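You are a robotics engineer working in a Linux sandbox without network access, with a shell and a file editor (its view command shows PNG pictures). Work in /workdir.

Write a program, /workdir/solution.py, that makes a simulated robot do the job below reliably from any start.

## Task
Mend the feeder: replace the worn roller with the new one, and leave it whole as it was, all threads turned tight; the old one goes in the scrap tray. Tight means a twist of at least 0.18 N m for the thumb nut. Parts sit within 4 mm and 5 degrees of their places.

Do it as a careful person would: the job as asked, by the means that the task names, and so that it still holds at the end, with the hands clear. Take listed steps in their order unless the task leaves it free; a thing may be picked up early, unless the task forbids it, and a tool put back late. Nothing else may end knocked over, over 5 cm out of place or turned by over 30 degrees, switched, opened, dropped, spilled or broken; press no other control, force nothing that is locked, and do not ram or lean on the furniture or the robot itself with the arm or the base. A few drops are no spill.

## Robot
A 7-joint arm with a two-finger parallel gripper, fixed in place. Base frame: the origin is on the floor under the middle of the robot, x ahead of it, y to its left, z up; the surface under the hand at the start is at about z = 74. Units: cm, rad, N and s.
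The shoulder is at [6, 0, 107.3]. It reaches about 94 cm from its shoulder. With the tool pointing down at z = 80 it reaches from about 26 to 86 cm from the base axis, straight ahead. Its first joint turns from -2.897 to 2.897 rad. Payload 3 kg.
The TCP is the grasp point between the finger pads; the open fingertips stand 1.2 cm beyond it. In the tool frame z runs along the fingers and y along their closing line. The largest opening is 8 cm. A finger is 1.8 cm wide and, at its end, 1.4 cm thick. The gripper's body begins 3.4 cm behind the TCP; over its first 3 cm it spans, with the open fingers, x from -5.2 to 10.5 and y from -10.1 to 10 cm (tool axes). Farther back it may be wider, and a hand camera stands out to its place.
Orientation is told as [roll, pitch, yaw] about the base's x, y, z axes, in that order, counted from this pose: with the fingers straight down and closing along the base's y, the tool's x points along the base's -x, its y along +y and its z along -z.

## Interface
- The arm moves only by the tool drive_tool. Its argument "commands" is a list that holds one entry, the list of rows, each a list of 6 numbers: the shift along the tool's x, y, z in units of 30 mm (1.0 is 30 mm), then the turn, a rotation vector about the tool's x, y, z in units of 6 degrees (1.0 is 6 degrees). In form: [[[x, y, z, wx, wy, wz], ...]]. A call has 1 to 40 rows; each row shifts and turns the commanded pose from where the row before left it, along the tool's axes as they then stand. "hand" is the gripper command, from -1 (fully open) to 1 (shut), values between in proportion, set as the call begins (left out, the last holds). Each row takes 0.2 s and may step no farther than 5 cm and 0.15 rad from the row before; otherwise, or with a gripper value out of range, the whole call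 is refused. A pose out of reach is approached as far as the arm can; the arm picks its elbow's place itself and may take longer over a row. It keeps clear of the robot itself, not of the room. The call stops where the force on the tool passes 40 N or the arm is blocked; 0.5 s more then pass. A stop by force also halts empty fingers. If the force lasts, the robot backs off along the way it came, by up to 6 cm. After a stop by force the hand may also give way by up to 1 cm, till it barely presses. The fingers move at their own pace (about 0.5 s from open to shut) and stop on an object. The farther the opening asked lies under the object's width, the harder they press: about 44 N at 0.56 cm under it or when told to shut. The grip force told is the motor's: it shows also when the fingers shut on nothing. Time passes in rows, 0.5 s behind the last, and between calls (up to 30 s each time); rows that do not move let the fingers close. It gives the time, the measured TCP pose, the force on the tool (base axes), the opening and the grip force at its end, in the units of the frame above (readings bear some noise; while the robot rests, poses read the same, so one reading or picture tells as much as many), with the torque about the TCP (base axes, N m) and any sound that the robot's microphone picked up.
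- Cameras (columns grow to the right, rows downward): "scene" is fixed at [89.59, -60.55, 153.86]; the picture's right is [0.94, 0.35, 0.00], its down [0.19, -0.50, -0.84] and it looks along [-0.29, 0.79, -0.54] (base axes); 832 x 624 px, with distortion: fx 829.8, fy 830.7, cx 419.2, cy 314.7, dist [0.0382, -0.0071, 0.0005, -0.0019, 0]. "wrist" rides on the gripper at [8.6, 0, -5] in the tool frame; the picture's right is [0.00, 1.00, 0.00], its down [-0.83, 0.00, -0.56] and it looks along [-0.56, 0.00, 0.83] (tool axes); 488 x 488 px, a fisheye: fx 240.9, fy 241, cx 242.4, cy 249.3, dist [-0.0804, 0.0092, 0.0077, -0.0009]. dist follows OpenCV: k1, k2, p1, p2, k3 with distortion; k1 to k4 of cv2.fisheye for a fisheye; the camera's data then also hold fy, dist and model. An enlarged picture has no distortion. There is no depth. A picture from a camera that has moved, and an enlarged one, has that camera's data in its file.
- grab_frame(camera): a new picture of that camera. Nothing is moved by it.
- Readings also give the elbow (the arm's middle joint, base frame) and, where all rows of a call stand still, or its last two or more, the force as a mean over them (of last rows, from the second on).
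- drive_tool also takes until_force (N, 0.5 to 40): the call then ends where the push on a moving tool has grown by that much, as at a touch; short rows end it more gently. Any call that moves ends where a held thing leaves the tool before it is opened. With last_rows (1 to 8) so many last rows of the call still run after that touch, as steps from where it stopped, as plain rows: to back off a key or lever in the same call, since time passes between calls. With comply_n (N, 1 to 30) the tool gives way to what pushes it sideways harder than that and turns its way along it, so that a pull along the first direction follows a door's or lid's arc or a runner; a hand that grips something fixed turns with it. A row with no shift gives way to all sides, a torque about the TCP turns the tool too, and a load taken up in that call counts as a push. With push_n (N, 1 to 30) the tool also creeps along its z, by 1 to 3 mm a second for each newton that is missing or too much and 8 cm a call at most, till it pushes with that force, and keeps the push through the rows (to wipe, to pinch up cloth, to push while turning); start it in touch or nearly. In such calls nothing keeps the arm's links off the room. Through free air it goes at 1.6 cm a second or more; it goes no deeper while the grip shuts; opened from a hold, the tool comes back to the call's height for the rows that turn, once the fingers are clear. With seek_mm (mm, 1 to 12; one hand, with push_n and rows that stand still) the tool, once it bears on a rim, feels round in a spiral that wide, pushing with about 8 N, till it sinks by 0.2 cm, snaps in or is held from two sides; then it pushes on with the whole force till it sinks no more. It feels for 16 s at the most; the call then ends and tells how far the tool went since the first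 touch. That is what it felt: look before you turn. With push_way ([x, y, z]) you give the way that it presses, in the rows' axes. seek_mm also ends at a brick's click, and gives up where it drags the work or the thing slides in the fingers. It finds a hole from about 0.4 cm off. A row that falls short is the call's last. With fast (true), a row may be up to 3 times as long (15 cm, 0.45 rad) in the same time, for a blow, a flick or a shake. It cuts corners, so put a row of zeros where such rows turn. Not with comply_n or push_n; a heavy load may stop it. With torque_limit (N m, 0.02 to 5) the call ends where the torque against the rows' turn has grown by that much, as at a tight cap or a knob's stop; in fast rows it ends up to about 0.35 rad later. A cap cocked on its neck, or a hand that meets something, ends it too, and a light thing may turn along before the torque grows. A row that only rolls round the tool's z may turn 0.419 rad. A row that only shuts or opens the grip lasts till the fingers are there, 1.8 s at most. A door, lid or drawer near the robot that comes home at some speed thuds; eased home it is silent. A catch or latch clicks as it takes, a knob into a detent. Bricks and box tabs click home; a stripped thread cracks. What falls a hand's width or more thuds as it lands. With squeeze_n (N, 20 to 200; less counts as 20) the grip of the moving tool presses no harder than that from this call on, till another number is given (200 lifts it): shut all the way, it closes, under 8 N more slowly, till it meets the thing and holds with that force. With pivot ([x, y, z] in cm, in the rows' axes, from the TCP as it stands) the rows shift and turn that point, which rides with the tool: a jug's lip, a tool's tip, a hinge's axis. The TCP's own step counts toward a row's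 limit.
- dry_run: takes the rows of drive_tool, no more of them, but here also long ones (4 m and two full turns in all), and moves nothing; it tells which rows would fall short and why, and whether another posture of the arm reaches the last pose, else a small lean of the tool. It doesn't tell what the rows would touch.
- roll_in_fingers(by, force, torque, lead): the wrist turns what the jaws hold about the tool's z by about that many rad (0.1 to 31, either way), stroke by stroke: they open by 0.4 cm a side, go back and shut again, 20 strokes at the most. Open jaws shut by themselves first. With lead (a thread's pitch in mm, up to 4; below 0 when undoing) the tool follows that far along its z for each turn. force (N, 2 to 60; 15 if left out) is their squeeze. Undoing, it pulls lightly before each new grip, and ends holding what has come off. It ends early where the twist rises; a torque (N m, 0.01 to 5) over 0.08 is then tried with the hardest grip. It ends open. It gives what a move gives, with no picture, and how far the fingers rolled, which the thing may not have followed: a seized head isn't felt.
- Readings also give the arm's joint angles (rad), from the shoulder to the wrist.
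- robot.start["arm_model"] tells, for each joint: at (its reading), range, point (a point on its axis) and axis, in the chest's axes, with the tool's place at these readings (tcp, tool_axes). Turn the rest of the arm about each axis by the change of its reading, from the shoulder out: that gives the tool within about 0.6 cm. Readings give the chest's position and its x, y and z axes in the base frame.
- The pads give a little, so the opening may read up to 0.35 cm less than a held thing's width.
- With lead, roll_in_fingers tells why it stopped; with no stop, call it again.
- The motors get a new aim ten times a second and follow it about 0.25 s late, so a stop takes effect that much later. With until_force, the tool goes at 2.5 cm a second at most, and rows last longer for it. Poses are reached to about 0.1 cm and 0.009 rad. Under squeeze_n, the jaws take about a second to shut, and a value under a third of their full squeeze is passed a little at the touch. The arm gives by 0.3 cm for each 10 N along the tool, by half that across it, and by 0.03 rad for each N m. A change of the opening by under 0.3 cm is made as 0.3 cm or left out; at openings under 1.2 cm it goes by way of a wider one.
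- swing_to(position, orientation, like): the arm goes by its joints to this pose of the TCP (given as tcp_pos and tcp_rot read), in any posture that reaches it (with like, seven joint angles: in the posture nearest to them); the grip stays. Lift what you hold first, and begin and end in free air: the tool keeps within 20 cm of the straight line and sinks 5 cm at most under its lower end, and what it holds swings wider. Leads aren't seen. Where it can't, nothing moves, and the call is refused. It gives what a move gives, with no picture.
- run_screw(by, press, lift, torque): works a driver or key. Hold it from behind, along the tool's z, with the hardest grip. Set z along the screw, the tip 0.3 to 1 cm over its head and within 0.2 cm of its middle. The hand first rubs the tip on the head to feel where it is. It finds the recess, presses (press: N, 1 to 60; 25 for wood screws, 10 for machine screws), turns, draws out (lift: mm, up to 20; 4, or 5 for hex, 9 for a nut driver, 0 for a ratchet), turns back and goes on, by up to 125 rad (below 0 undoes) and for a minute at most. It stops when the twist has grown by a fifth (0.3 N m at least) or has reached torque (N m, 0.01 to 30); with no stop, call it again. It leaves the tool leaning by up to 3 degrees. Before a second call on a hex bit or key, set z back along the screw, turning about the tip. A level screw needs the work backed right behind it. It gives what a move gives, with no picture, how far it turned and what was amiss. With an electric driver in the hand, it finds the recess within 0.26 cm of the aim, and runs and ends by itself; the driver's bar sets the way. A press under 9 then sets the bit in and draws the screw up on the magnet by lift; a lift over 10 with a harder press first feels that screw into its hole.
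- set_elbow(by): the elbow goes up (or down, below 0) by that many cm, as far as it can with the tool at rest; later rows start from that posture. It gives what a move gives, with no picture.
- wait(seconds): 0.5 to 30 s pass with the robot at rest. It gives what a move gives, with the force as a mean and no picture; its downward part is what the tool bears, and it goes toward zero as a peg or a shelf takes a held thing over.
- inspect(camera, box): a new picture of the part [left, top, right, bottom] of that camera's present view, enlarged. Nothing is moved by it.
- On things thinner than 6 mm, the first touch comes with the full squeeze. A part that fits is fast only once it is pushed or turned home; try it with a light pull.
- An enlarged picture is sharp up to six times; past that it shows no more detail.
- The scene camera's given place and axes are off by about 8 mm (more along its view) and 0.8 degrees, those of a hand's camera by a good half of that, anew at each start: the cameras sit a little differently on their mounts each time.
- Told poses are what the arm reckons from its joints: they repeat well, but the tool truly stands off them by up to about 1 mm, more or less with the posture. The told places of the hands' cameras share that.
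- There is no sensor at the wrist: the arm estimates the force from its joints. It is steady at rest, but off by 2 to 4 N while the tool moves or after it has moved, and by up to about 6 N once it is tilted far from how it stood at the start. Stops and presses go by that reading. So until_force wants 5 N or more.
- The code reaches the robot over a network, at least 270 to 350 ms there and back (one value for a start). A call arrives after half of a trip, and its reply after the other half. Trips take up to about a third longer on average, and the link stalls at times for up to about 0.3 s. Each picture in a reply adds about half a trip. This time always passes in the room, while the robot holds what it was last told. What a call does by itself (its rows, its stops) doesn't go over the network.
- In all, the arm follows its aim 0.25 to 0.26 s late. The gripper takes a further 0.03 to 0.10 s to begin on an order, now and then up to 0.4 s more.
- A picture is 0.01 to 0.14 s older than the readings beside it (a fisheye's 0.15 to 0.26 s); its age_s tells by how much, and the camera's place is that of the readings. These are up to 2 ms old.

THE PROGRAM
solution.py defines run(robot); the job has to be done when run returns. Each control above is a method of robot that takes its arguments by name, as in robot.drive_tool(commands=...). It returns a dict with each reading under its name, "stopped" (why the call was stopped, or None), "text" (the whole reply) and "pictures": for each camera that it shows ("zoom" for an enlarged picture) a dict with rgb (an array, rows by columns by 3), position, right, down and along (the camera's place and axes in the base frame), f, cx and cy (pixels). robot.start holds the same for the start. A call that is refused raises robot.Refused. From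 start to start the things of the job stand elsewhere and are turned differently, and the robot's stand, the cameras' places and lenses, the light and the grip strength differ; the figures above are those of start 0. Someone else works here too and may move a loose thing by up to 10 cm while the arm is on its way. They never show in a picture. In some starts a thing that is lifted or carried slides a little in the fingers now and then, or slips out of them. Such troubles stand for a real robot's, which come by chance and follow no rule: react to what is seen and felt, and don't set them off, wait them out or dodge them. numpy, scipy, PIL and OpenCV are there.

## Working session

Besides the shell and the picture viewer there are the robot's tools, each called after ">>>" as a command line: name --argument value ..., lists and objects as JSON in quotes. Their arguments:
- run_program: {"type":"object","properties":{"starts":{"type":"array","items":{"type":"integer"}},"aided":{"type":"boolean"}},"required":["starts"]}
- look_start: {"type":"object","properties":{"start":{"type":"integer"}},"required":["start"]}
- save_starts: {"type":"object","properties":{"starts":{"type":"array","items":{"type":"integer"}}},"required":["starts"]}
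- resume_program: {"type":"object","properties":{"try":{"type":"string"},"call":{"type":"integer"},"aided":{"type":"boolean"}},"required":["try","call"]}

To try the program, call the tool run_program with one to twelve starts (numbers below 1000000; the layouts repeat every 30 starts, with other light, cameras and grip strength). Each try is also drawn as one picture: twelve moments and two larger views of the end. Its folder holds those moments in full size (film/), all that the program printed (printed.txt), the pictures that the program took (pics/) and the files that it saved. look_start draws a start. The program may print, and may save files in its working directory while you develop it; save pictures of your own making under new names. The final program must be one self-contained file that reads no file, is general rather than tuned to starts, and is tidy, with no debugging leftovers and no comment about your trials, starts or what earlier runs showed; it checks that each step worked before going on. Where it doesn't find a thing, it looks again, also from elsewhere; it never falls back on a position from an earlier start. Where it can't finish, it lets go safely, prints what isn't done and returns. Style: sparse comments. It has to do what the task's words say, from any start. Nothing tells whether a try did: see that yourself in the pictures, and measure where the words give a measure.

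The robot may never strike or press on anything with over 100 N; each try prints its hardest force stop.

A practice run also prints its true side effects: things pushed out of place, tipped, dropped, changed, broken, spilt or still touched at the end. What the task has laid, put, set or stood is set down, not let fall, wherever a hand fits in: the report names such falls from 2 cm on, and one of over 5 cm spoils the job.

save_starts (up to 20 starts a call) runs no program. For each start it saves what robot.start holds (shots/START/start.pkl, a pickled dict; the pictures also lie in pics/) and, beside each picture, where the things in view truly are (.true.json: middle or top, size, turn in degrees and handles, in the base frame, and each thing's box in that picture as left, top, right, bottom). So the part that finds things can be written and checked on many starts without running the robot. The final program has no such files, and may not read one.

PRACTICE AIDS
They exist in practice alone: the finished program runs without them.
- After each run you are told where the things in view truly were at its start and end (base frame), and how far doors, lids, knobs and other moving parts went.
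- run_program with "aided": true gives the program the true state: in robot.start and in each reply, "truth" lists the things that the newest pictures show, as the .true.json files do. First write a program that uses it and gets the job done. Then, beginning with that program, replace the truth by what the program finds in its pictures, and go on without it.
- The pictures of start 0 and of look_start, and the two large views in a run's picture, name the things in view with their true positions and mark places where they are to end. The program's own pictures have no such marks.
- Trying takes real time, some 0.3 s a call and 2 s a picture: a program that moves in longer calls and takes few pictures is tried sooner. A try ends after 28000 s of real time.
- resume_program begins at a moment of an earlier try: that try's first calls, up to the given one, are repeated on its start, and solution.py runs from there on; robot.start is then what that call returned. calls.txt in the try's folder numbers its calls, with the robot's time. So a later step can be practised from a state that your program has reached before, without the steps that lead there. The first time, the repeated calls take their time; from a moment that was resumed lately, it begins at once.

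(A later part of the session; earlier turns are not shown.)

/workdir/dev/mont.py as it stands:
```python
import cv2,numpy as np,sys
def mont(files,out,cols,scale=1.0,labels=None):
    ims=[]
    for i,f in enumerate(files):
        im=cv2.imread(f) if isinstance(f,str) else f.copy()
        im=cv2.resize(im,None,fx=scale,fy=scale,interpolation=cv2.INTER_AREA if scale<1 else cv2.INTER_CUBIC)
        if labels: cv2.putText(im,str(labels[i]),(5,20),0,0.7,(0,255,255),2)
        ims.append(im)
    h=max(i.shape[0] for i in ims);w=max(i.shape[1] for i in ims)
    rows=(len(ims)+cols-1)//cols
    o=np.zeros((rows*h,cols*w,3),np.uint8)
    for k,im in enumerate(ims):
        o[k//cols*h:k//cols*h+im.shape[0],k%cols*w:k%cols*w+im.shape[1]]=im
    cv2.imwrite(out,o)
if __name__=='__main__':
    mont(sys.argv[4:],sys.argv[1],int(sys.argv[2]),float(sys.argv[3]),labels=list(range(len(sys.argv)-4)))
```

View /workdir/dev/m1.png

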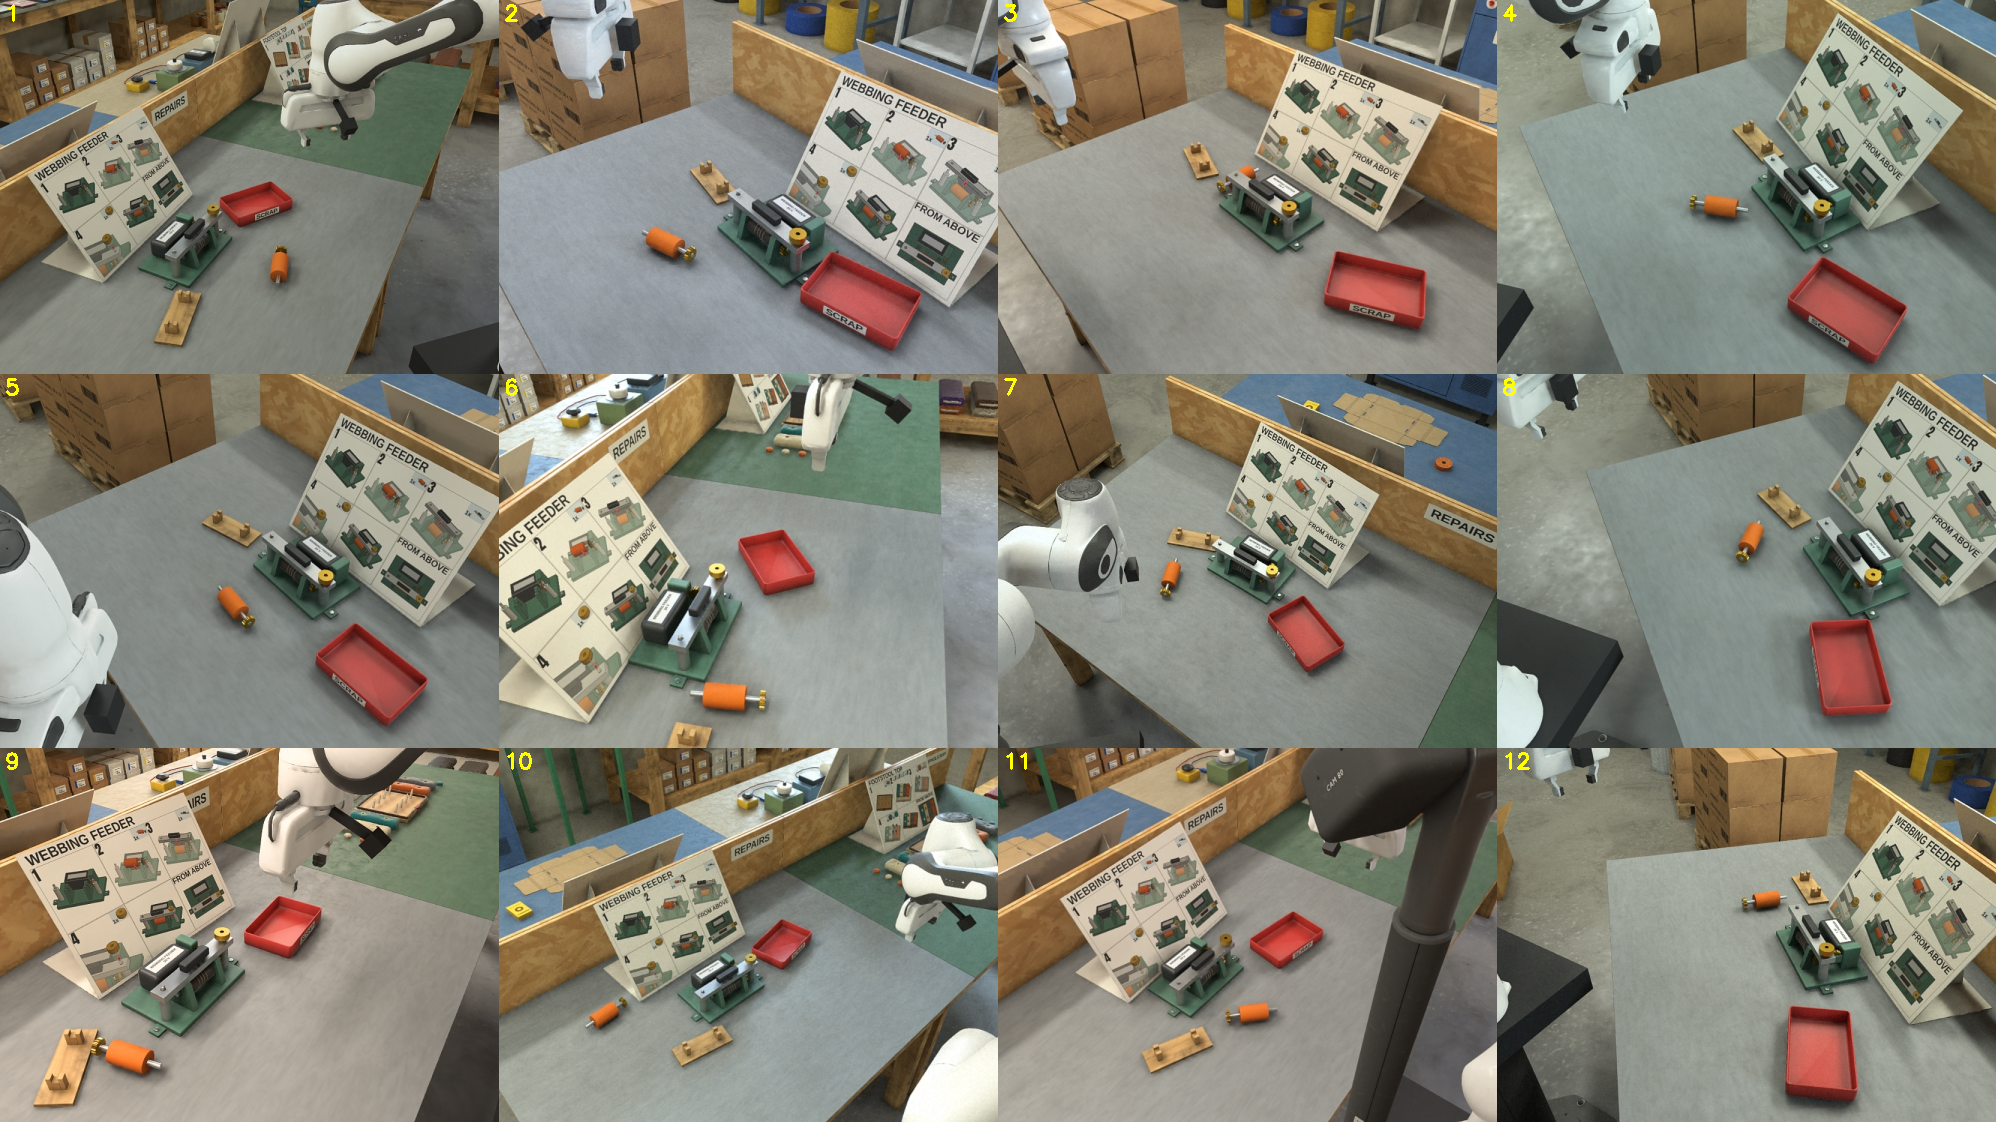

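View /workdir/dev/m2.png

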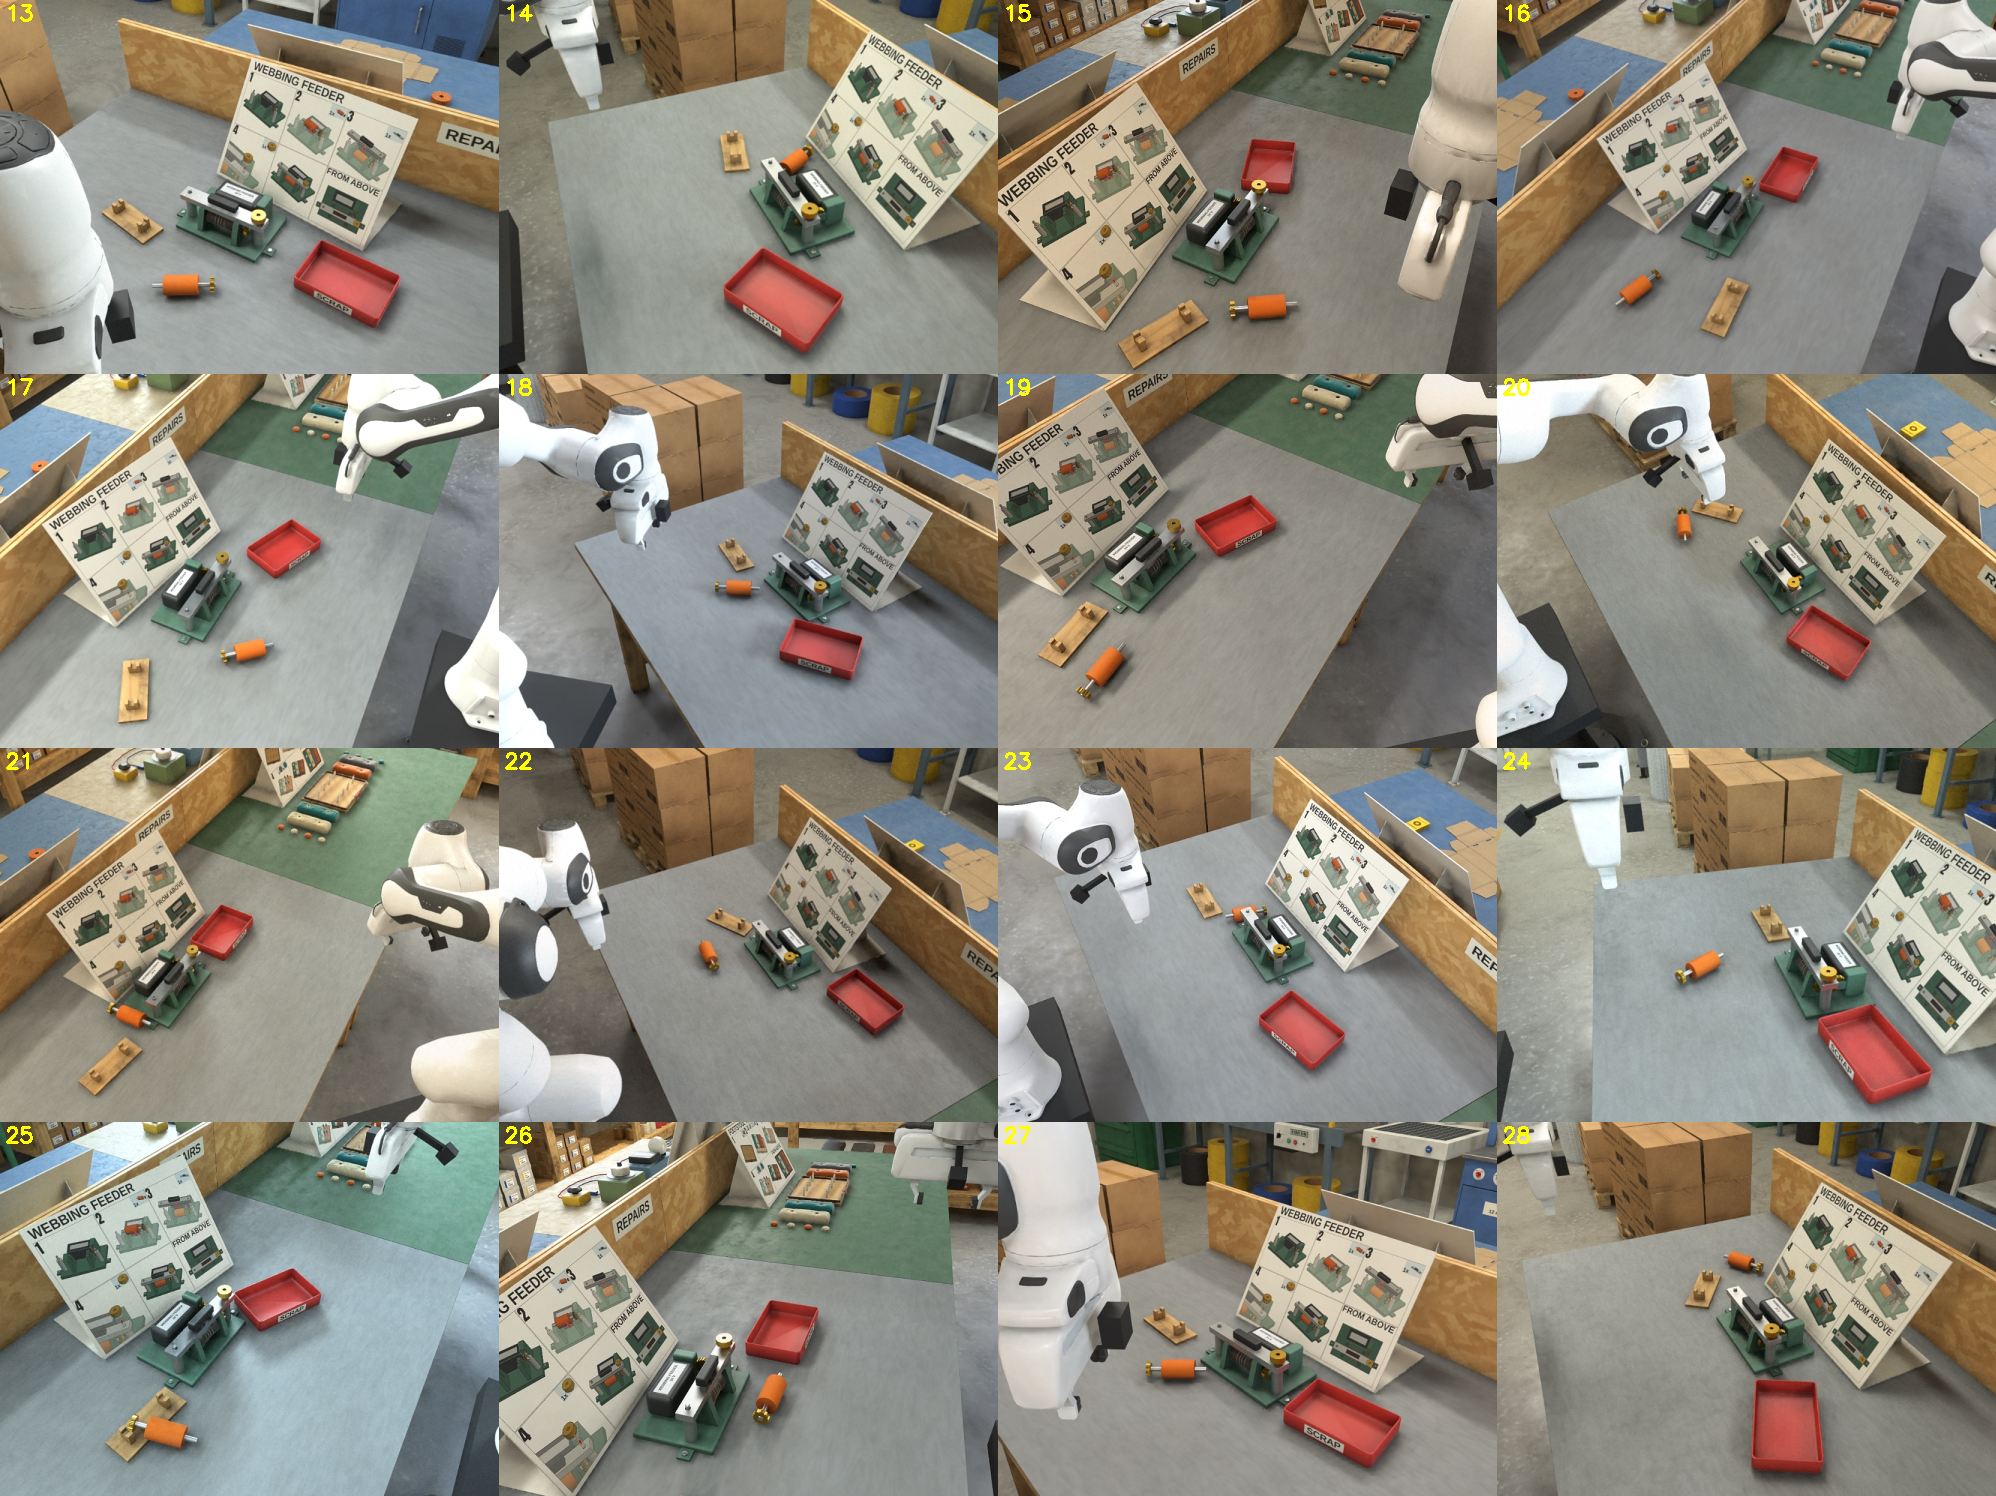

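```bash
cd /workdir; cat > solution.py <<'E'
import numpy as np, cv2
def run(robot):
    def save(n,p): cv2.imwrite(n+'.png',p['rgb'][:,:,::-1])
    r=robot.inspect(camera='scene',box=[400,80,700,400]); save('board',r['pictures']['zoom']); print(r['text']); print({k:v for k,v in r['pictures']['zoom'].items() if k!='rgb'}, r['pictures']['zoom']['rgb'].shape)
    r=robot.inspect(camera='scene',box=[280,270,500,440]); save('feeder',r['pictures']['zoom'])
    r=robot.inspect(camera='scene',box=[400,100,550,230]); save('b1',r['pictures']['zoom'])
    r=robot.inspect(camera='scene',box=[500,130,680,280]); save('b2',r['pictures']['zoom'])
    r=robot.inspect(camera='scene',box=[370,200,540,350]); save('b3',r['pictures']['zoom'])
    r=robot.inspect(camera='scene',box=[490,260,650,400]); save('b4',r['pictures']['zoom'])
E
```

```text
(no output)
```

>>> run_program --starts '[13]' --aided true

```text
start 13: the program ran to its end; ended at 4 s after 6 calls; force stops 0; side effects: none; picture: runs/003_start13/film.png
truly, at the start (base frame, cm): new roller middle [50.0, 33.4, 76.0], turned -14.0 degrees; pressure bar middle [61.2, 47.0, 82.5], turned -45.0 degrees; thumb nut middle [67.4, 40.8, 83.2], turned -45.0 degrees; worn roller middle [61.5, 46.7, 78.5], turned -45.0 degrees; scrap tray top [81.7, 26.1, 74.4], turned -48.0 degrees
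truly, at the end (base frame, cm): new roller middle [50.0, 33.4, 76.0], turned -14.0 degrees; pressure bar middle [61.2, 47.0, 82.5], turned -45.0 degrees; thumb nut middle [67.4, 40.8, 83.2], turned -45.0 degrees; worn roller middle [61.5, 46.7, 78.5], turned -45.0 degrees; scrap tray top [81.7, 26.1, 74.4], turned -48.0 degrees
1.97 times; it has an f, cx and cy of its own
{'position': array([ 48.99, -28.94, 157.25]), 'right': array([ 0.9711, -0.2388,  0.    ]), 'down': array([-0.1611, -0.6549, -0.7383]), 'along': array([ 0.1763,  0.717 , -0.6744]), 'f': 1631.5, 'cx': 159.3, 'cy': 459.7, 'age_s': 0.084} (627, 832, 3)
```

```bash
cd /workdir; ls -R runs/003_start13 | head -50; cat runs/003_start13/calls.txt
```

```text
runs/003_start13:
b1.png
b2.png
b3.png
b4.png
board.png
calls.txt
feeder.png
film
film.png
pics
printed.txt
solution.py

runs/003_start13/film:
00_0s.png
01_0s.png
02_0s.png
03_0s.png
04_0s.png
05_0s.png
06_4s.png
07_4s.png
08_4s.png
09_4s.png
10_4s.png
11_4s.png

runs/003_start13/pics:
000_scene.json
000_scene.png
000_wrist.json
000_wrist.png
001_zoom.json
001_zoom.png
002_zoom.json
002_zoom.png
003_zoom.json
003_zoom.png
004_zoom.json
004_zoom.png
005_zoom.json
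005_zoom.png
006_zoom.json
006_zoom.png
1 0.2 s inspect
2 0.9 s inspect
3 1.5 s inspect
4 2.1 s inspect
5 2.6 s inspect
6 3.3 s inspect
```

View /workdir/runs/003_start13/board.png

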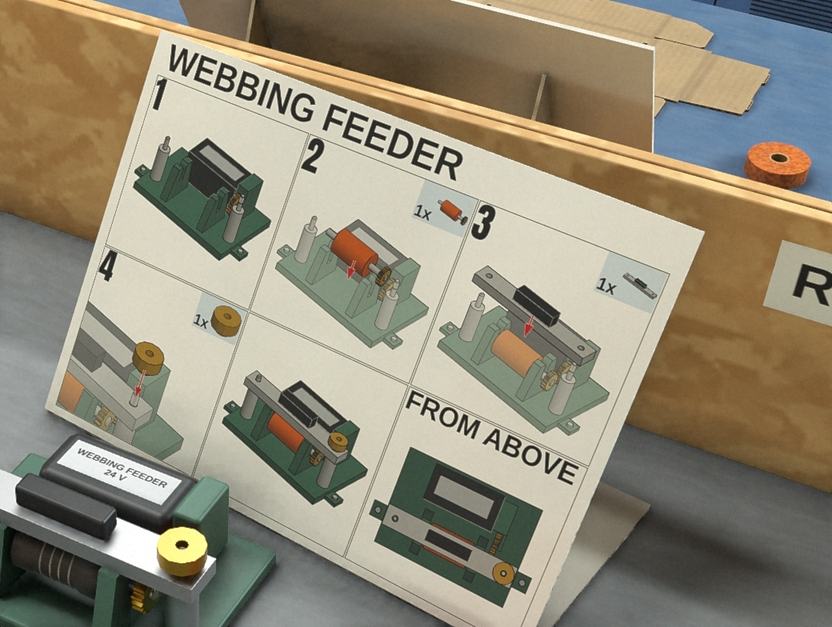

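View /workdir/runs/003_start13/feeder.png

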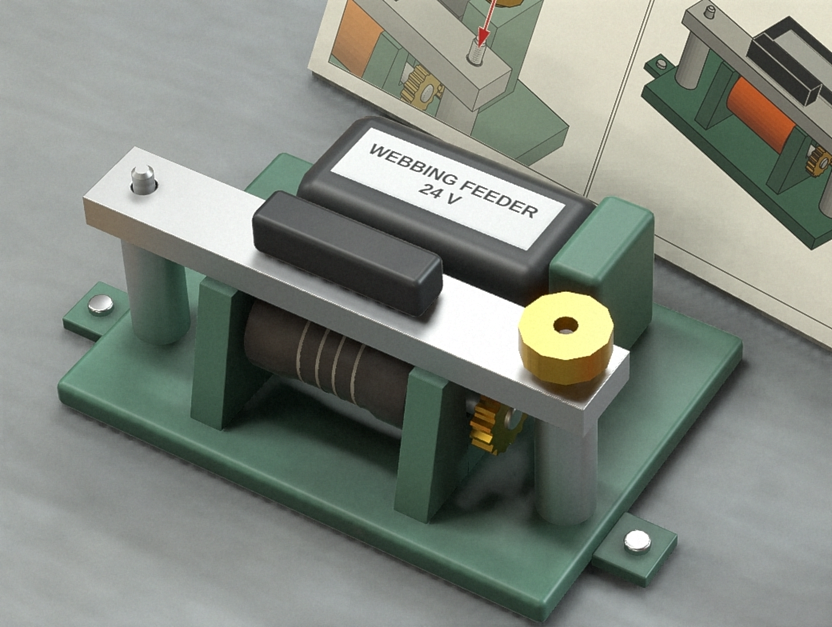

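```bash
cd /workdir; cat > dev/base.py <<'E'
import numpy as np, cv2, pickle
from scipy.spatial.transform import Rotation as Rot
R0=np.diag([-1.,1.,-1.])
def tool_R(rot): return Rot.from_euler('xyz',rot).as_matrix()@R0
def down(yaw): return tool_R([0,0,yaw])
def unit(v): v=np.asarray(v,float); return v/np.linalg.norm(v)
class Arm:
    def __init__(s,robot): s.robot=robot; s.r=robot.start; s.n=0
    @property
    def p(s): return np.array(s.r['tcp_pos'],float)
    @property
    def R(s): return tool_R(s.r['tcp_rot'])
    def rows(s,p,R,step=4.0,turn=0.13,p0=None,Rs=None):
        p0=s.p if p0 is None else p0; Rs=s.R if Rs is None else Rs
        rv=Rot.from_matrix(Rs.T@R).as_rotvec(); d=np.asarray(p,float)-p0
        n=max(1,int(np.ceil(max(np.linalg.norm(d)/step,np.linalg.norm(rv)/turn))))
        out=[]
        for i in range(n):
            Ri=Rs@Rot.from_rotvec(rv*i/n).as_matrix()
            out.append([float(x) for x in np.r_[Ri.T@d/n/3.0,rv/n/np.radians(6)]])
        return out
    def go(s,p,R=None,step=4.0,turn=0.13,**k):
        R=s.R if R is None else R
        rows=s.rows(p,R,step,turn)
        for i in range(0,len(rows),40):
            s.r=s.robot.drive_tool(commands=[rows[i:i+40]],**k)
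        print('go',np.round(p,2),'->',s.r['tcp_pos'],s.r['tcp_rot'],'F',s.r['contact_force'],'w',s.r['gripper_width'],s.r['stopped'],'t',s.r['time_s'])
        return s.r
    def hand(s,h,n=3,**k):
        s.r=s.robot.drive_tool(commands=[[[0]*6]*n],hand=h,**k); print('hand',h,s.r['gripper_width'],s.r['grasp_force'],s.r['contact_force'],s.r['tcp_pos']); return s.r
    def save(s,name,r):
        pickle.dump(r,open(name+'.pkl','wb'))
    def shot(s,name,boxes=()):
        r=s.robot.grab_frame(camera='wrist'); s.save(name,r)
        cv2.imwrite(name+'.png',r['pictures']['wrist']['rgb'][:,:,::-1])
        for i,b in enumerate(boxes):
            r=s.robot.inspect(camera='wrist',box=[int(x) for x in b]); s.save(f'{name}_{i}',r)
            cv2.imwrite(f'{name}_{i}.png',r['pictures']['zoom']['rgb'][:,:,::-1])
        return r
def thing(r,name):
    return [t for t in r['truth'] if t['name']==name][0]
E
cat > dev/e1.py <<'E'
def run(robot):
    a=Arm(robot)
    print(robot.start['truth'])
    b=thing(robot.start,'pressure bar'); c=np.array(b['centre']); yaw=np.radians(b['yaw'])
    u=np.array([np.cos(yaw),np.sin(yaw),0]); v=np.array([-u[1],u[0],0]); z=np.array([0,0,1.])
    R=down(yaw+np.pi/2)
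    r=a.go(c-v*8+z*16,R); print(r['text']); print(r.keys(), r['pictures'].keys())
    r=a.shot('v1',[[120,100,360,340]]); print(r['text']); print({k:v for k,v in r['pictures']['zoom'].items() if k!='rgb'}, r['pictures']['zoom']['rgb'].shape)
    r=a.go(c+z*10,R)
    r=a.shot('v2',[[60,0,420,300]]); print(r['text']); print({k:v for k,v in r['pictures']['zoom'].items() if k!='rgb'}, r['pictures']['zoom']['rgb'].shape)
    R=down(yaw+np.pi)
    r=a.go(c+z*14,R)
    r=a.shot('v3',[[120,0,360,280]])
    r=a.go(c+z*8+u*8.8,R)
    r=a.shot('v4',[[120,100,360,340]])
E
cat dev/base.py dev/e1.py > solution.py
```

```text
(no output)
```

>>> run_program --starts '[15]' --aided true

```text
start 15: the program ran to its end; ended at 13 s after 12 calls; force stops 0; side effects: none; picture: runs/004_start15/film.png
truly, at the start (base frame, cm): new roller middle [58.9, 8.6, 76.0], turned 33.0 degrees; pressure bar middle [71.5, -5.0, 82.5], turned -90.0 degrees; thumb nut middle [71.5, -13.8, 83.2], turned -90.0 degrees; worn roller middle [71.5, -5.5, 78.5], turned -90.0 degrees; scrap tray top [77.3, -31.1, 74.4], turned -71.0 degrees
truly, at the end (base frame, cm): new roller middle [58.9, 8.6, 76.0], turned 33.0 degrees; pressure bar middle [71.5, -5.0, 82.5], turned -90.0 degrees; thumb nut middle [71.5, -13.8, 83.2], turned -90.0 degrees; worn roller middle [71.5, -5.5, 78.5], turned -90.0 degrees; scrap tray top [77.3, -31.1, 74.4], turned -71.0 degrees; scrap tray middle [77.3, -31.1, 75.7], turned -71.0 degrees; leaflet middle [94.2, 5.5, 87.3], turned -84.0 degrees; roller cradle middle [72.7, 20.7, 75.8], turned -114.0 degrees
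[{'name': 'new roller', 'centre': [58.9, 8.6, 76.0], 'size': [12.6, 4.0, 4.0], 'yaw': 33.0, 'tilt': 0, 'foot_top_z': [74.0, 78.0]}, {'name': 'pressure bar', 'centre': [71.5, -5.0, 82.5], 'size': [20.8, 3.2, 3.2], 'yaw': -90.0, 'tilt': 0, 'foot_top_z': [80.9, 84.1]}, {'name': 'thumb nut', 'centre': [71.5, -13.8, 83.2], 'size': [3.2, 3.2, 1.8], 'yaw': -90.0, 'tilt': 0, 'foot_top_z': [82.3, 84.1]}, {'name': 'worn roller', 'centre': [71.5, -5.5, 78.5], 'size': [12.6, 4.0, 4.0], 'yaw': -90.0, 'tilt': 0, 'foot_top_z': [76.5, 80.5]}, {'name': 'scrap tray', 'top': [77.3, -31.1, 74.4], 'size': [16.4, 10.4], 'yaw': -71.0}]
go [63.5 -5.  98.5] -> [63.6, -5.05, 98.41] [0.0, 0.003, 0.0] F [-0.6, 0.7, 0.9] w 8.01 None t 2.7
time_s: 2.7
tcp_pos: [63.6, -5.05, 98.41]
tcp_rot: [0.0, 0.003, 0.0]
contact_force: [-0.6, 0.7, 0.9]
moment: [-0.1, 0.06, -0.07]
gripper_width: 8.01
grasp_force: 0.1
joint angles: [0.229, 0.197, -0.326, 2.059, 0.08, 0.899, -0.143]
elbow: [20.1, 0.6, 136.69]
joints allow a turn about the tool's z of: [2.269, -3.491]
chest position: [-0.0, 0.01, 107.3]
chest axes: [[1.0, 0.0, 0.0], [0.0, 1.0, 0.0], [0.0, 0.0, 1.0]]
dict_keys(['stopped', 'text', 'time_s', 'tcp_pos', 'tcp_rot', 'contact_force', 'moment', 'gripper_width', 'grasp_force', 'joint angles', 'elbow', "joints allow a turn about the tool's z of", 'chest position', 'chest axes', 'truth', 'pictures']) dict_keys([])
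1.46 times; it has an f, cx and cy of its own
{'position': array([ 54.99,  -4.86, 103.46]), 'right': array([-7.0e-04,  1.0e+00, -2.1e-03]), 'down': array([0.8272, 0.0018, 0.5619]), 'along': array([ 0.5619, -0.0014, -0.8272]), 'f': 351.7, 'cx': 250.3, 'cy': 316.4, 'age_s': 0.232} (488, 488, 3)
go [71.5 -5.  92.5] -> [71.43, -4.93, 92.64] [0.002, 0.0, 0.0] F [0.1, 0.6, 0.2] w 8.01 None t 5.1
0.47 times; it has an f, cx and cy of its own
{'position': array([62.86, -4.85, 97.56]), 'right': array([-0.0015,  1.    ,  0.0011]), 'down': array([8.255e-01, 7.000e-04, 5.644e-01]), 'along': array([ 0.5644,  0.0017, -0.8255]), 'f': 113.8, 'cx': 243.8, 'cy': 243.8, 'age_s': 0.217} (488, 488, 3)
go [71.5 -5.  96.5] -> [71.54, -5.01, 96.55] [-0.006, 0.0, 1.571] F [-2.3, -0.2, -2.0] w 8.01 None t 9.4
go [ 71.5 -13.8  90.5] -> [71.41, -13.83, 90.41] [0.005, 0.002, 1.573] F [-1.1, -0.2, -0.5] w 8.01 None t 12.2
```

```bash
cd /workdir/runs/004_start15; python3 ../../dev/mont.py ../../dev/m.png 4 1 v1.png v2.png v3.png v4.png v1_0.png v2_0.png v3_0.png v4_0.png
```

```text
(no output)
```

View /workdir/dev/m.png

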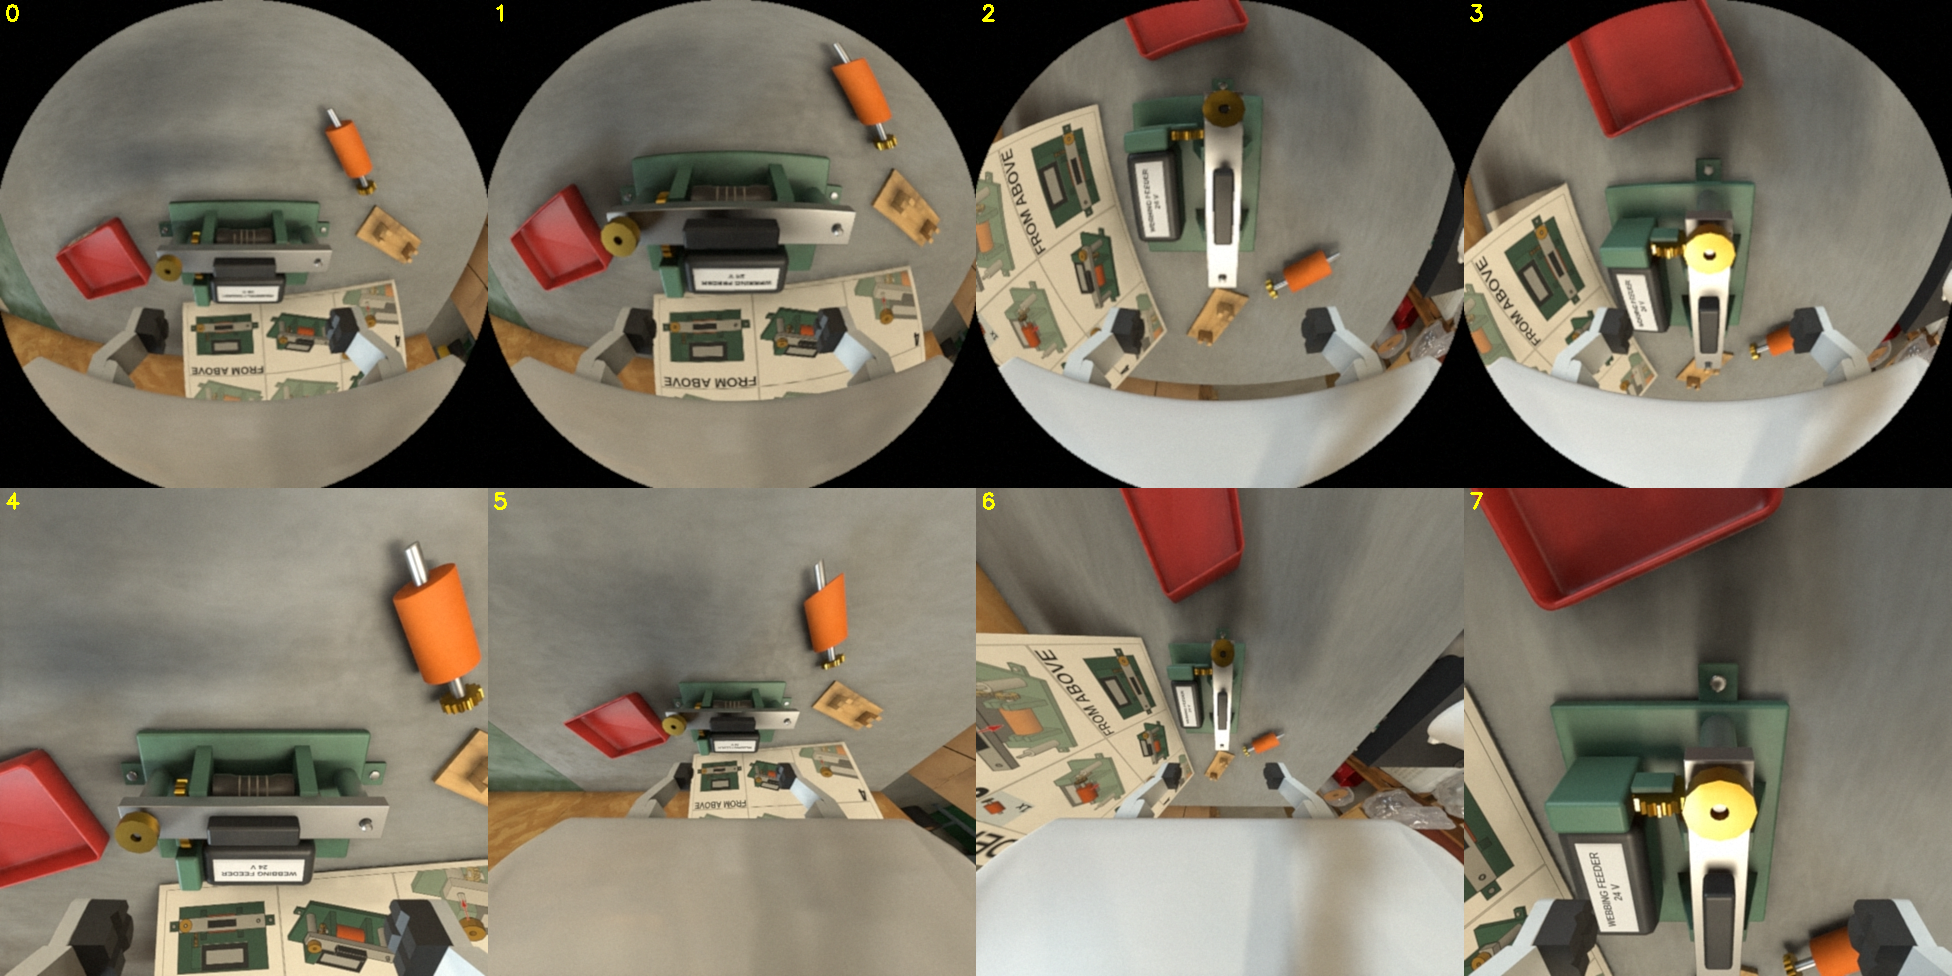

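```bash
cd /workdir; cat > dev/e2.py <<'E'
def run(robot):
    a=Arm(robot)
    b=thing(robot.start,'pressure bar'); c=np.array(b['centre']); yaw=np.radians(b['yaw'])
    u=np.array([np.cos(yaw),np.sin(yaw),0]); v=np.array([-u[1],u[0],0]); z=np.array([0,0,1.])
    n=np.array(thing(robot.start,'thumb nut')['centre'])
    R=down(yaw+np.pi*0.75)
    a.go(n+z*10,R,hand=-0.25)
    a.go(n+z*3,R,step=2); a.shot('n0',[[180,230,310,360]])
    a.go(n+z*0.55,R,step=1,until_force=8)
    a.hand(-0.25)
    a.shot('n1',[[160,250,330,420]])
    a.hand(1,squeeze_n=30)
    a.shot('n2',[[160,250,330,420]])
    for i in range(6):
        a.r=robot.roll_in_fingers(by=-6.28,lead=-1.5,force=25,torque=1.0)
        print(a.r['text'])
        r=a.shot(f'u{i}',[[160,250,330,420]])
        print(thing(r,'thumb nut'))
        if a.r['gripper_width']<3.3 and a.r['grasp_force']>3: break
E
cat dev/base.py dev/e2.py > solution.py
```

```text
(no output)
```

>>> run_program --starts '[15]' --aided true

```text
start 15: the program ran to its end; ended at 244 s after 29 calls; force stops 0; side effects: none; picture: runs/005_start15/film.png
truly, at the start (base frame, cm): new roller middle [58.9, 8.6, 76.0], turned 33.0 degrees; pressure bar middle [71.5, -5.0, 82.5], turned -90.0 degrees; thumb nut middle [71.5, -13.8, 83.2], turned -90.0 degrees; worn roller middle [71.5, -5.5, 78.5], turned -90.0 degrees; scrap tray top [77.3, -31.1, 74.4], turned -71.0 degrees
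truly, at the end (base frame, cm): new roller middle [58.9, 8.6, 76.0], turned 33.0 degrees; pressure bar middle [71.5, -5.0, 82.5], turned -90.0 degrees; thumb nut middle [71.5, -13.8, 83.9], turned -90.0 degrees; worn roller middle [71.5, -5.5, 78.5], turned -90.0 degrees; scrap tray top [77.3, -31.1, 74.4], turned -71.0 degrees; scrap tray middle [77.3, -31.1, 75.7], turned -71.0 degrees; leaflet middle [94.2, 5.5, 87.3], turned -84.0 degrees; roller cradle middle [72.7, 20.7, 75.8], turned -114.0 degrees
t axes: [[1.0, 0.0, 0.0], [0.0, 1.0, 0.0], [0.0, 0.0, 1.0]]
fingers rolled: -6.283
strokes: 4
{'name': 'thumb nut', 'centre': [71.5, -13.8, 83.4], 'size': [3.2, 3.2, 1.8], 'yaw': -90.0, 'tilt': 0, 'foot_top_z': [82.5, 84.3]}
time_s: 127.2
tcp_pos: [71.49, -13.88, 84.23]
tcp_rot: [0.021, -0.012, 0.784]
contact_force: [0.9, 2.3, -0.4]
mean force: [1.0, 2.33, -0.33]
moment: [-0.14, 0.18, -0.01]
gripper_width: 4.77
grasp_force: 0.1
joint angles: [-0.271, 0.663, 0.065, 1.719, -0.026, 0.771, -0.984]
elbow: [31.09, -6.42, 127.09]
chest position: [-0.0, 0.01, 107.3]
chest axes: [[1.0, 0.0, 0.0], [0.0, 1.0, 0.0], [0.0, 0.0, 1.0]]
fingers rolled: -6.283
strokes: 4
{'name': 'thumb nut', 'centre': [71.5, -13.8, 83.6], 'size': [3.2, 3.2, 1.8], 'yaw': -90.0, 'tilt': 0, 'foot_top_z': [82.7, 84.5]}
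time_s: 164.6
tcp_pos: [71.49, -13.9, 84.34]
tcp_rot: [0.035, -0.012, 0.779]
contact_force: [-1.9, 0.4, -0.3]
mean force: [-1.92, 0.36, -0.23]
moment: [0.02, -0.12, -0.06]
gripper_width: 4.8
grasp_force: 0.2
joint angles: [-0.298, 0.667, 0.096, 1.709, -0.042, 0.791, -0.972]
elbow: [31.11, -6.89, 127.0]
chest position: [-0.0, 0.01, 107.3]
chest axes: [[1.0, 0.0, 0.0], [0.0, 1.0, 0.0], [0.0, 0.0, 1.0]]
fingers rolled: -6.283
strokes: 4
{'name': 'thumb nut', 'centre': [71.5, -13.8, 83.7], 'size': [3.2, 3.2, 1.8], 'yaw': -90.0, 'tilt': 0, 'foot_top_z': [82.8, 84.6]}
time_s: 203.4
tcp_pos: [71.47, -13.91, 84.48]
tcp_rot: [0.03, -0.014, 0.782]
contact_force: [-1.4, -0.5, 0.4]
mean force: [-1.5, -0.65, 0.34]
moment: [0.12, -0.13, -0.02]
gripper_width: 4.77
grasp_force: 0.0
joint angles: [-0.309, 0.661, 0.106, 1.714, -0.054, 0.785, -0.967]
elbow: [30.9, -7.01, 127.2]
chest position: [-0.0, 0.01, 107.3]
chest axes: [[1.0, 0.0, 0.0], [0.0, 1.0, 0.0], [0.0, 0.0, 1.0]]
fingers rolled: -6.283
strokes: 4
{'name': 'thumb nut', 'centre': [71.5, -13.8, 83.8], 'size': [3.2, 3.2, 1.8], 'yaw': -90.0, 'tilt': 0, 'foot_top_z': [82.9, 84.7]}
time_s: 242.3
tcp_pos: [71.44, -13.95, 84.63]
tcp_rot: [0.021, -0.011, 0.78]
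contact_force: [-1.0, -0.5, 0.8]
mean force: [-1.13, -0.62, 0.72]
moment: [0.08, -0.04, -0.05]
gripper_width: 4.77
grasp_force: 0.0
joint angles: [-0.311, 0.658, 0.108, 1.721, -0.065, 0.78, -0.956]
elbow: [30.81, -6.98, 127.3]
chest position: [-0.0, 0.01, 107.3]
chest axes: [[1.0, 0.0, 0.0], [0.0, 1.0, 0.0], [0.0, 0.0, 1.0]]
fingers rolled: -6.283
strokes: 4
{'name': 'thumb nut', 'centre': [71.5, -13.8, 83.9], 'size': [3.2, 3.2, 1.8], 'yaw': -90.0, 'tilt': 0, 'foot_top_z': [83.0, 84.8]}
```

```bash
cd /workdir/runs/005_start15; head -60 printed.txt; python3 ../../dev/mont.py ../../dev/m.png 4 1 n0.png n1.png n2.png u5.png n0_0.png n1_0.png n2_0.png u5_0.png
```

```text
go [ 71.5 -13.8  93.2] -> [71.51, -13.69, 93.2] [-0.001, 0.005, 0.785] F [0.0, -0.5, -2.1] w 5.01 None t 4.0
go [ 71.5 -13.8  86.2] -> [71.54, -13.91, 86.16] [-0.001, -0.002, 0.787] F [-0.6, 0.8, -1.4] w 5.01 None t 6.5
go [ 71.5  -13.8   83.75] -> [71.44, -13.79, 83.75] [-0.001, -0.002, 0.787] F [-1.3, 0.2, -1.6] w 5.01 None t 9.2
hand -0.25 5.01 0.0 [-1.2, 0.3, -1.8] [71.46, -13.79, 83.77]
hand 1 3.06 32.9 [1.1, -2.4, -2.1] [71.52, -13.84, 83.78]
time_s: 51.3
tcp_pos: [71.54, -13.83, 83.97]
tcp_rot: [0.011, -0.004, 0.785]
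contact_force: [-0.7, 0.0, -1.2]
mean force: [-0.77, 0.11, -1.2]
moment: [0.0, 0.06, -0.14]
gripper_width: 4.77
grasp_force: 0.0
joint angles: [-0.136, 0.668, -0.082, 1.721, 0.086, 0.764, -1.049]
elbow: [31.71, -4.18, 127.0]
chest position: [-0.0, 0.01, 107.3]
chest axes: [[1.0, 0.0, 0.0], [0.0, 1.0, 0.0], [0.0, 0.0, 1.0]]
fingers rolled: -6.283
strokes: 4
{'name': 'thumb nut', 'centre': [71.5, -13.8, 83.3], 'size': [3.2, 3.2, 1.8], 'yaw': -90.0, 'tilt': 0, 'foot_top_z': [82.4, 84.2]}
time_s: 88.7
tcp_pos: [71.46, -13.92, 84.1]
tcp_rot: [0.017, -0.01, 0.782]
contact_force: [0.8, -0.2, -1.4]
mean force: [0.88, -0.19, -1.19]
moment: [-0.02, 0.13, -0.08]
gripper_width: 4.77
grasp_force: 0.0
joint angles: [-0.223, 0.663, 0.012, 1.723, 0.016, 0.766, -1.007]
elbow: [31.3, -5.61, 127.1]
chest position: [-0.0, 0.01, 107.3]
chest axes: [[1.0, 0.0, 0.0], [0.0, 1.0, 0.0], [0.0, 0.0, 1.0]]
fingers rolled: -6.283
strokes: 4
{'name': 'thumb nut', 'centre': [71.5, -13.8, 83.4], 'size': [3.2, 3.2, 1.8], 'yaw': -90.0, 'tilt': 0, 'foot_top_z': [82.5, 84.3]}
time_s: 127.2
tcp_pos: [71.49, -13.88, 84.23]
tcp_rot: [0.021, -0.012, 0.784]
contact_force: [0.9, 2.3, -0.4]
mean force: [1.0, 2.33, -0.33]
moment: [-0.14, 0.18, -0.01]
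gripper_width: 4.77
grasp_force: 0.1
joint angles: [-0.271, 0.663, 0.065, 1.719, -0.026, 0.771, -0.984]
elbow: [31.09, -6.42, 127.09]
chest position: [-0.0, 0.01, 107.3]
chest axes: [[1.0, 0.0, 0.0], [0.0, 1.0, 0.0], [0.0, 0.0, 1.0]]
fingers rolled: -6.283
strokes: 4
{'name': 'thumb nut', 'centre': [71.5, -13.8, 83.6], 'size': [3.2, 3.2, 1.8], 'yaw': -90.0, 'tilt': 0, 'foot_top_z': [82.7, 84.5]}
time_s: 164.6
tcp_pos: [71.49, -13.9, 84.34]
tcp_rot: [0.035, -0.012, 0.779]
contact_force: [-1.9, 0.4, -0.3]
mean force: [-1.92, 0.36, -0.23]
moment: [0.02, -0.12, -0.06]
gripper_width: 4.8
grasp_force: 0.2
joint angles: [-0.298, 0.667, 0.096, 1.709, -0.042, 0.791, -0.972]
elbow: [31.11, -6.89, 127.0]
```

View /workdir/dev/m.png

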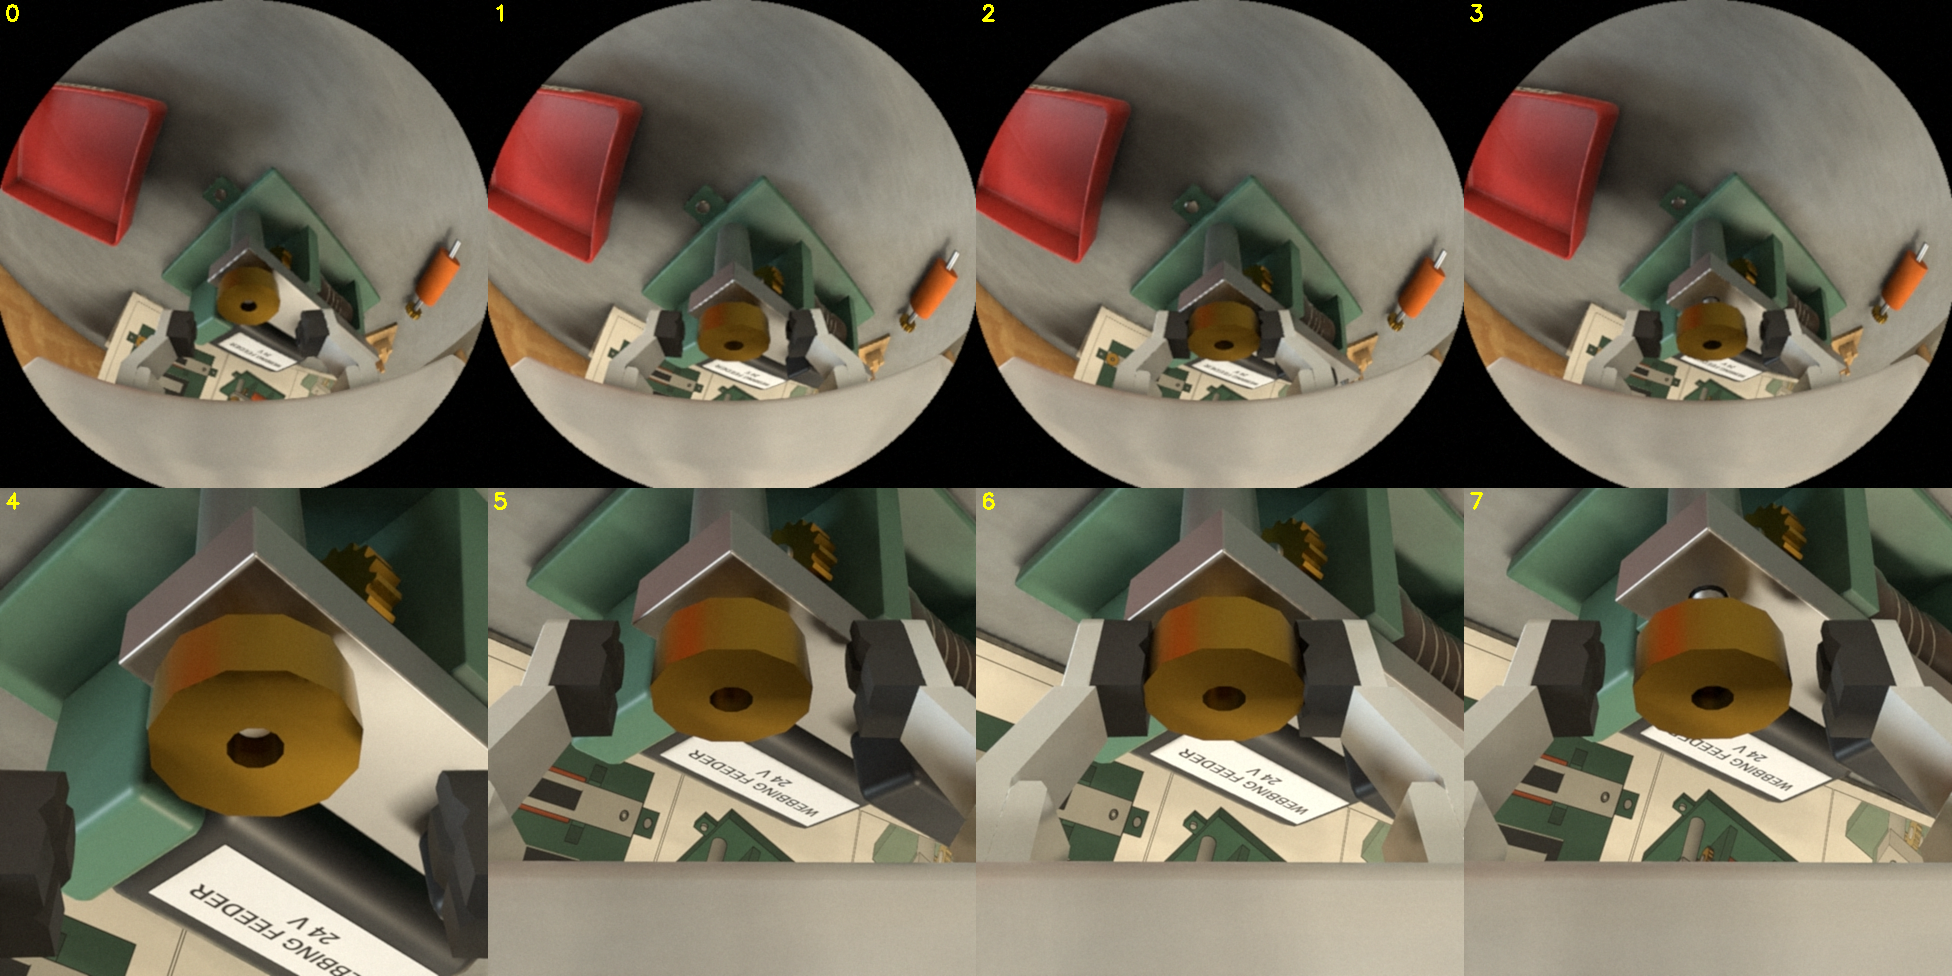

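```bash
cd /workdir; cat runs/005_start15/calls.txt | tail -5; cat > dev/e3.py <<'E'
def run(robot):
    a=Arm(robot)
    r=robot.grab_frame(camera='scene')
    b=thing(r,'pressure bar'); c=np.array(b['centre']); yaw=np.radians(b['yaw'])
    u=np.array([np.cos(yaw),np.sin(yaw),0]); v=np.array([-u[1],u[0],0]); z=np.array([0,0,1.])
    n=np.array(thing(r,'thumb nut')['centre'])
    R=down(yaw+np.pi*0.75)
    a.go(n+z*0.55,R,step=1)
    for i in range(1):
        a.r=robot.roll_in_fingers(by=-31,lead=-1.25,force=25,torque=1.0)
        print(a.r['text'])
        r=a.shot(f'u{i}',[[160,250,330,420]])
        print(thing(r,'thumb nut'))
    a.go(a.p+z*3,R,step=0.5,until_force=8)
    r=a.shot(f'lift',[[160,250,330,420]])
    print(thing(r,'thumb nut'))
E
cat dev/base.py dev/e3.py > solution.py
```

```text
25 203.7 s grab_frame
26 204.2 s inspect
27 242.3 s roll_in_fingers
28 242.8 s grab_frame
29 243.2 s inspect
```

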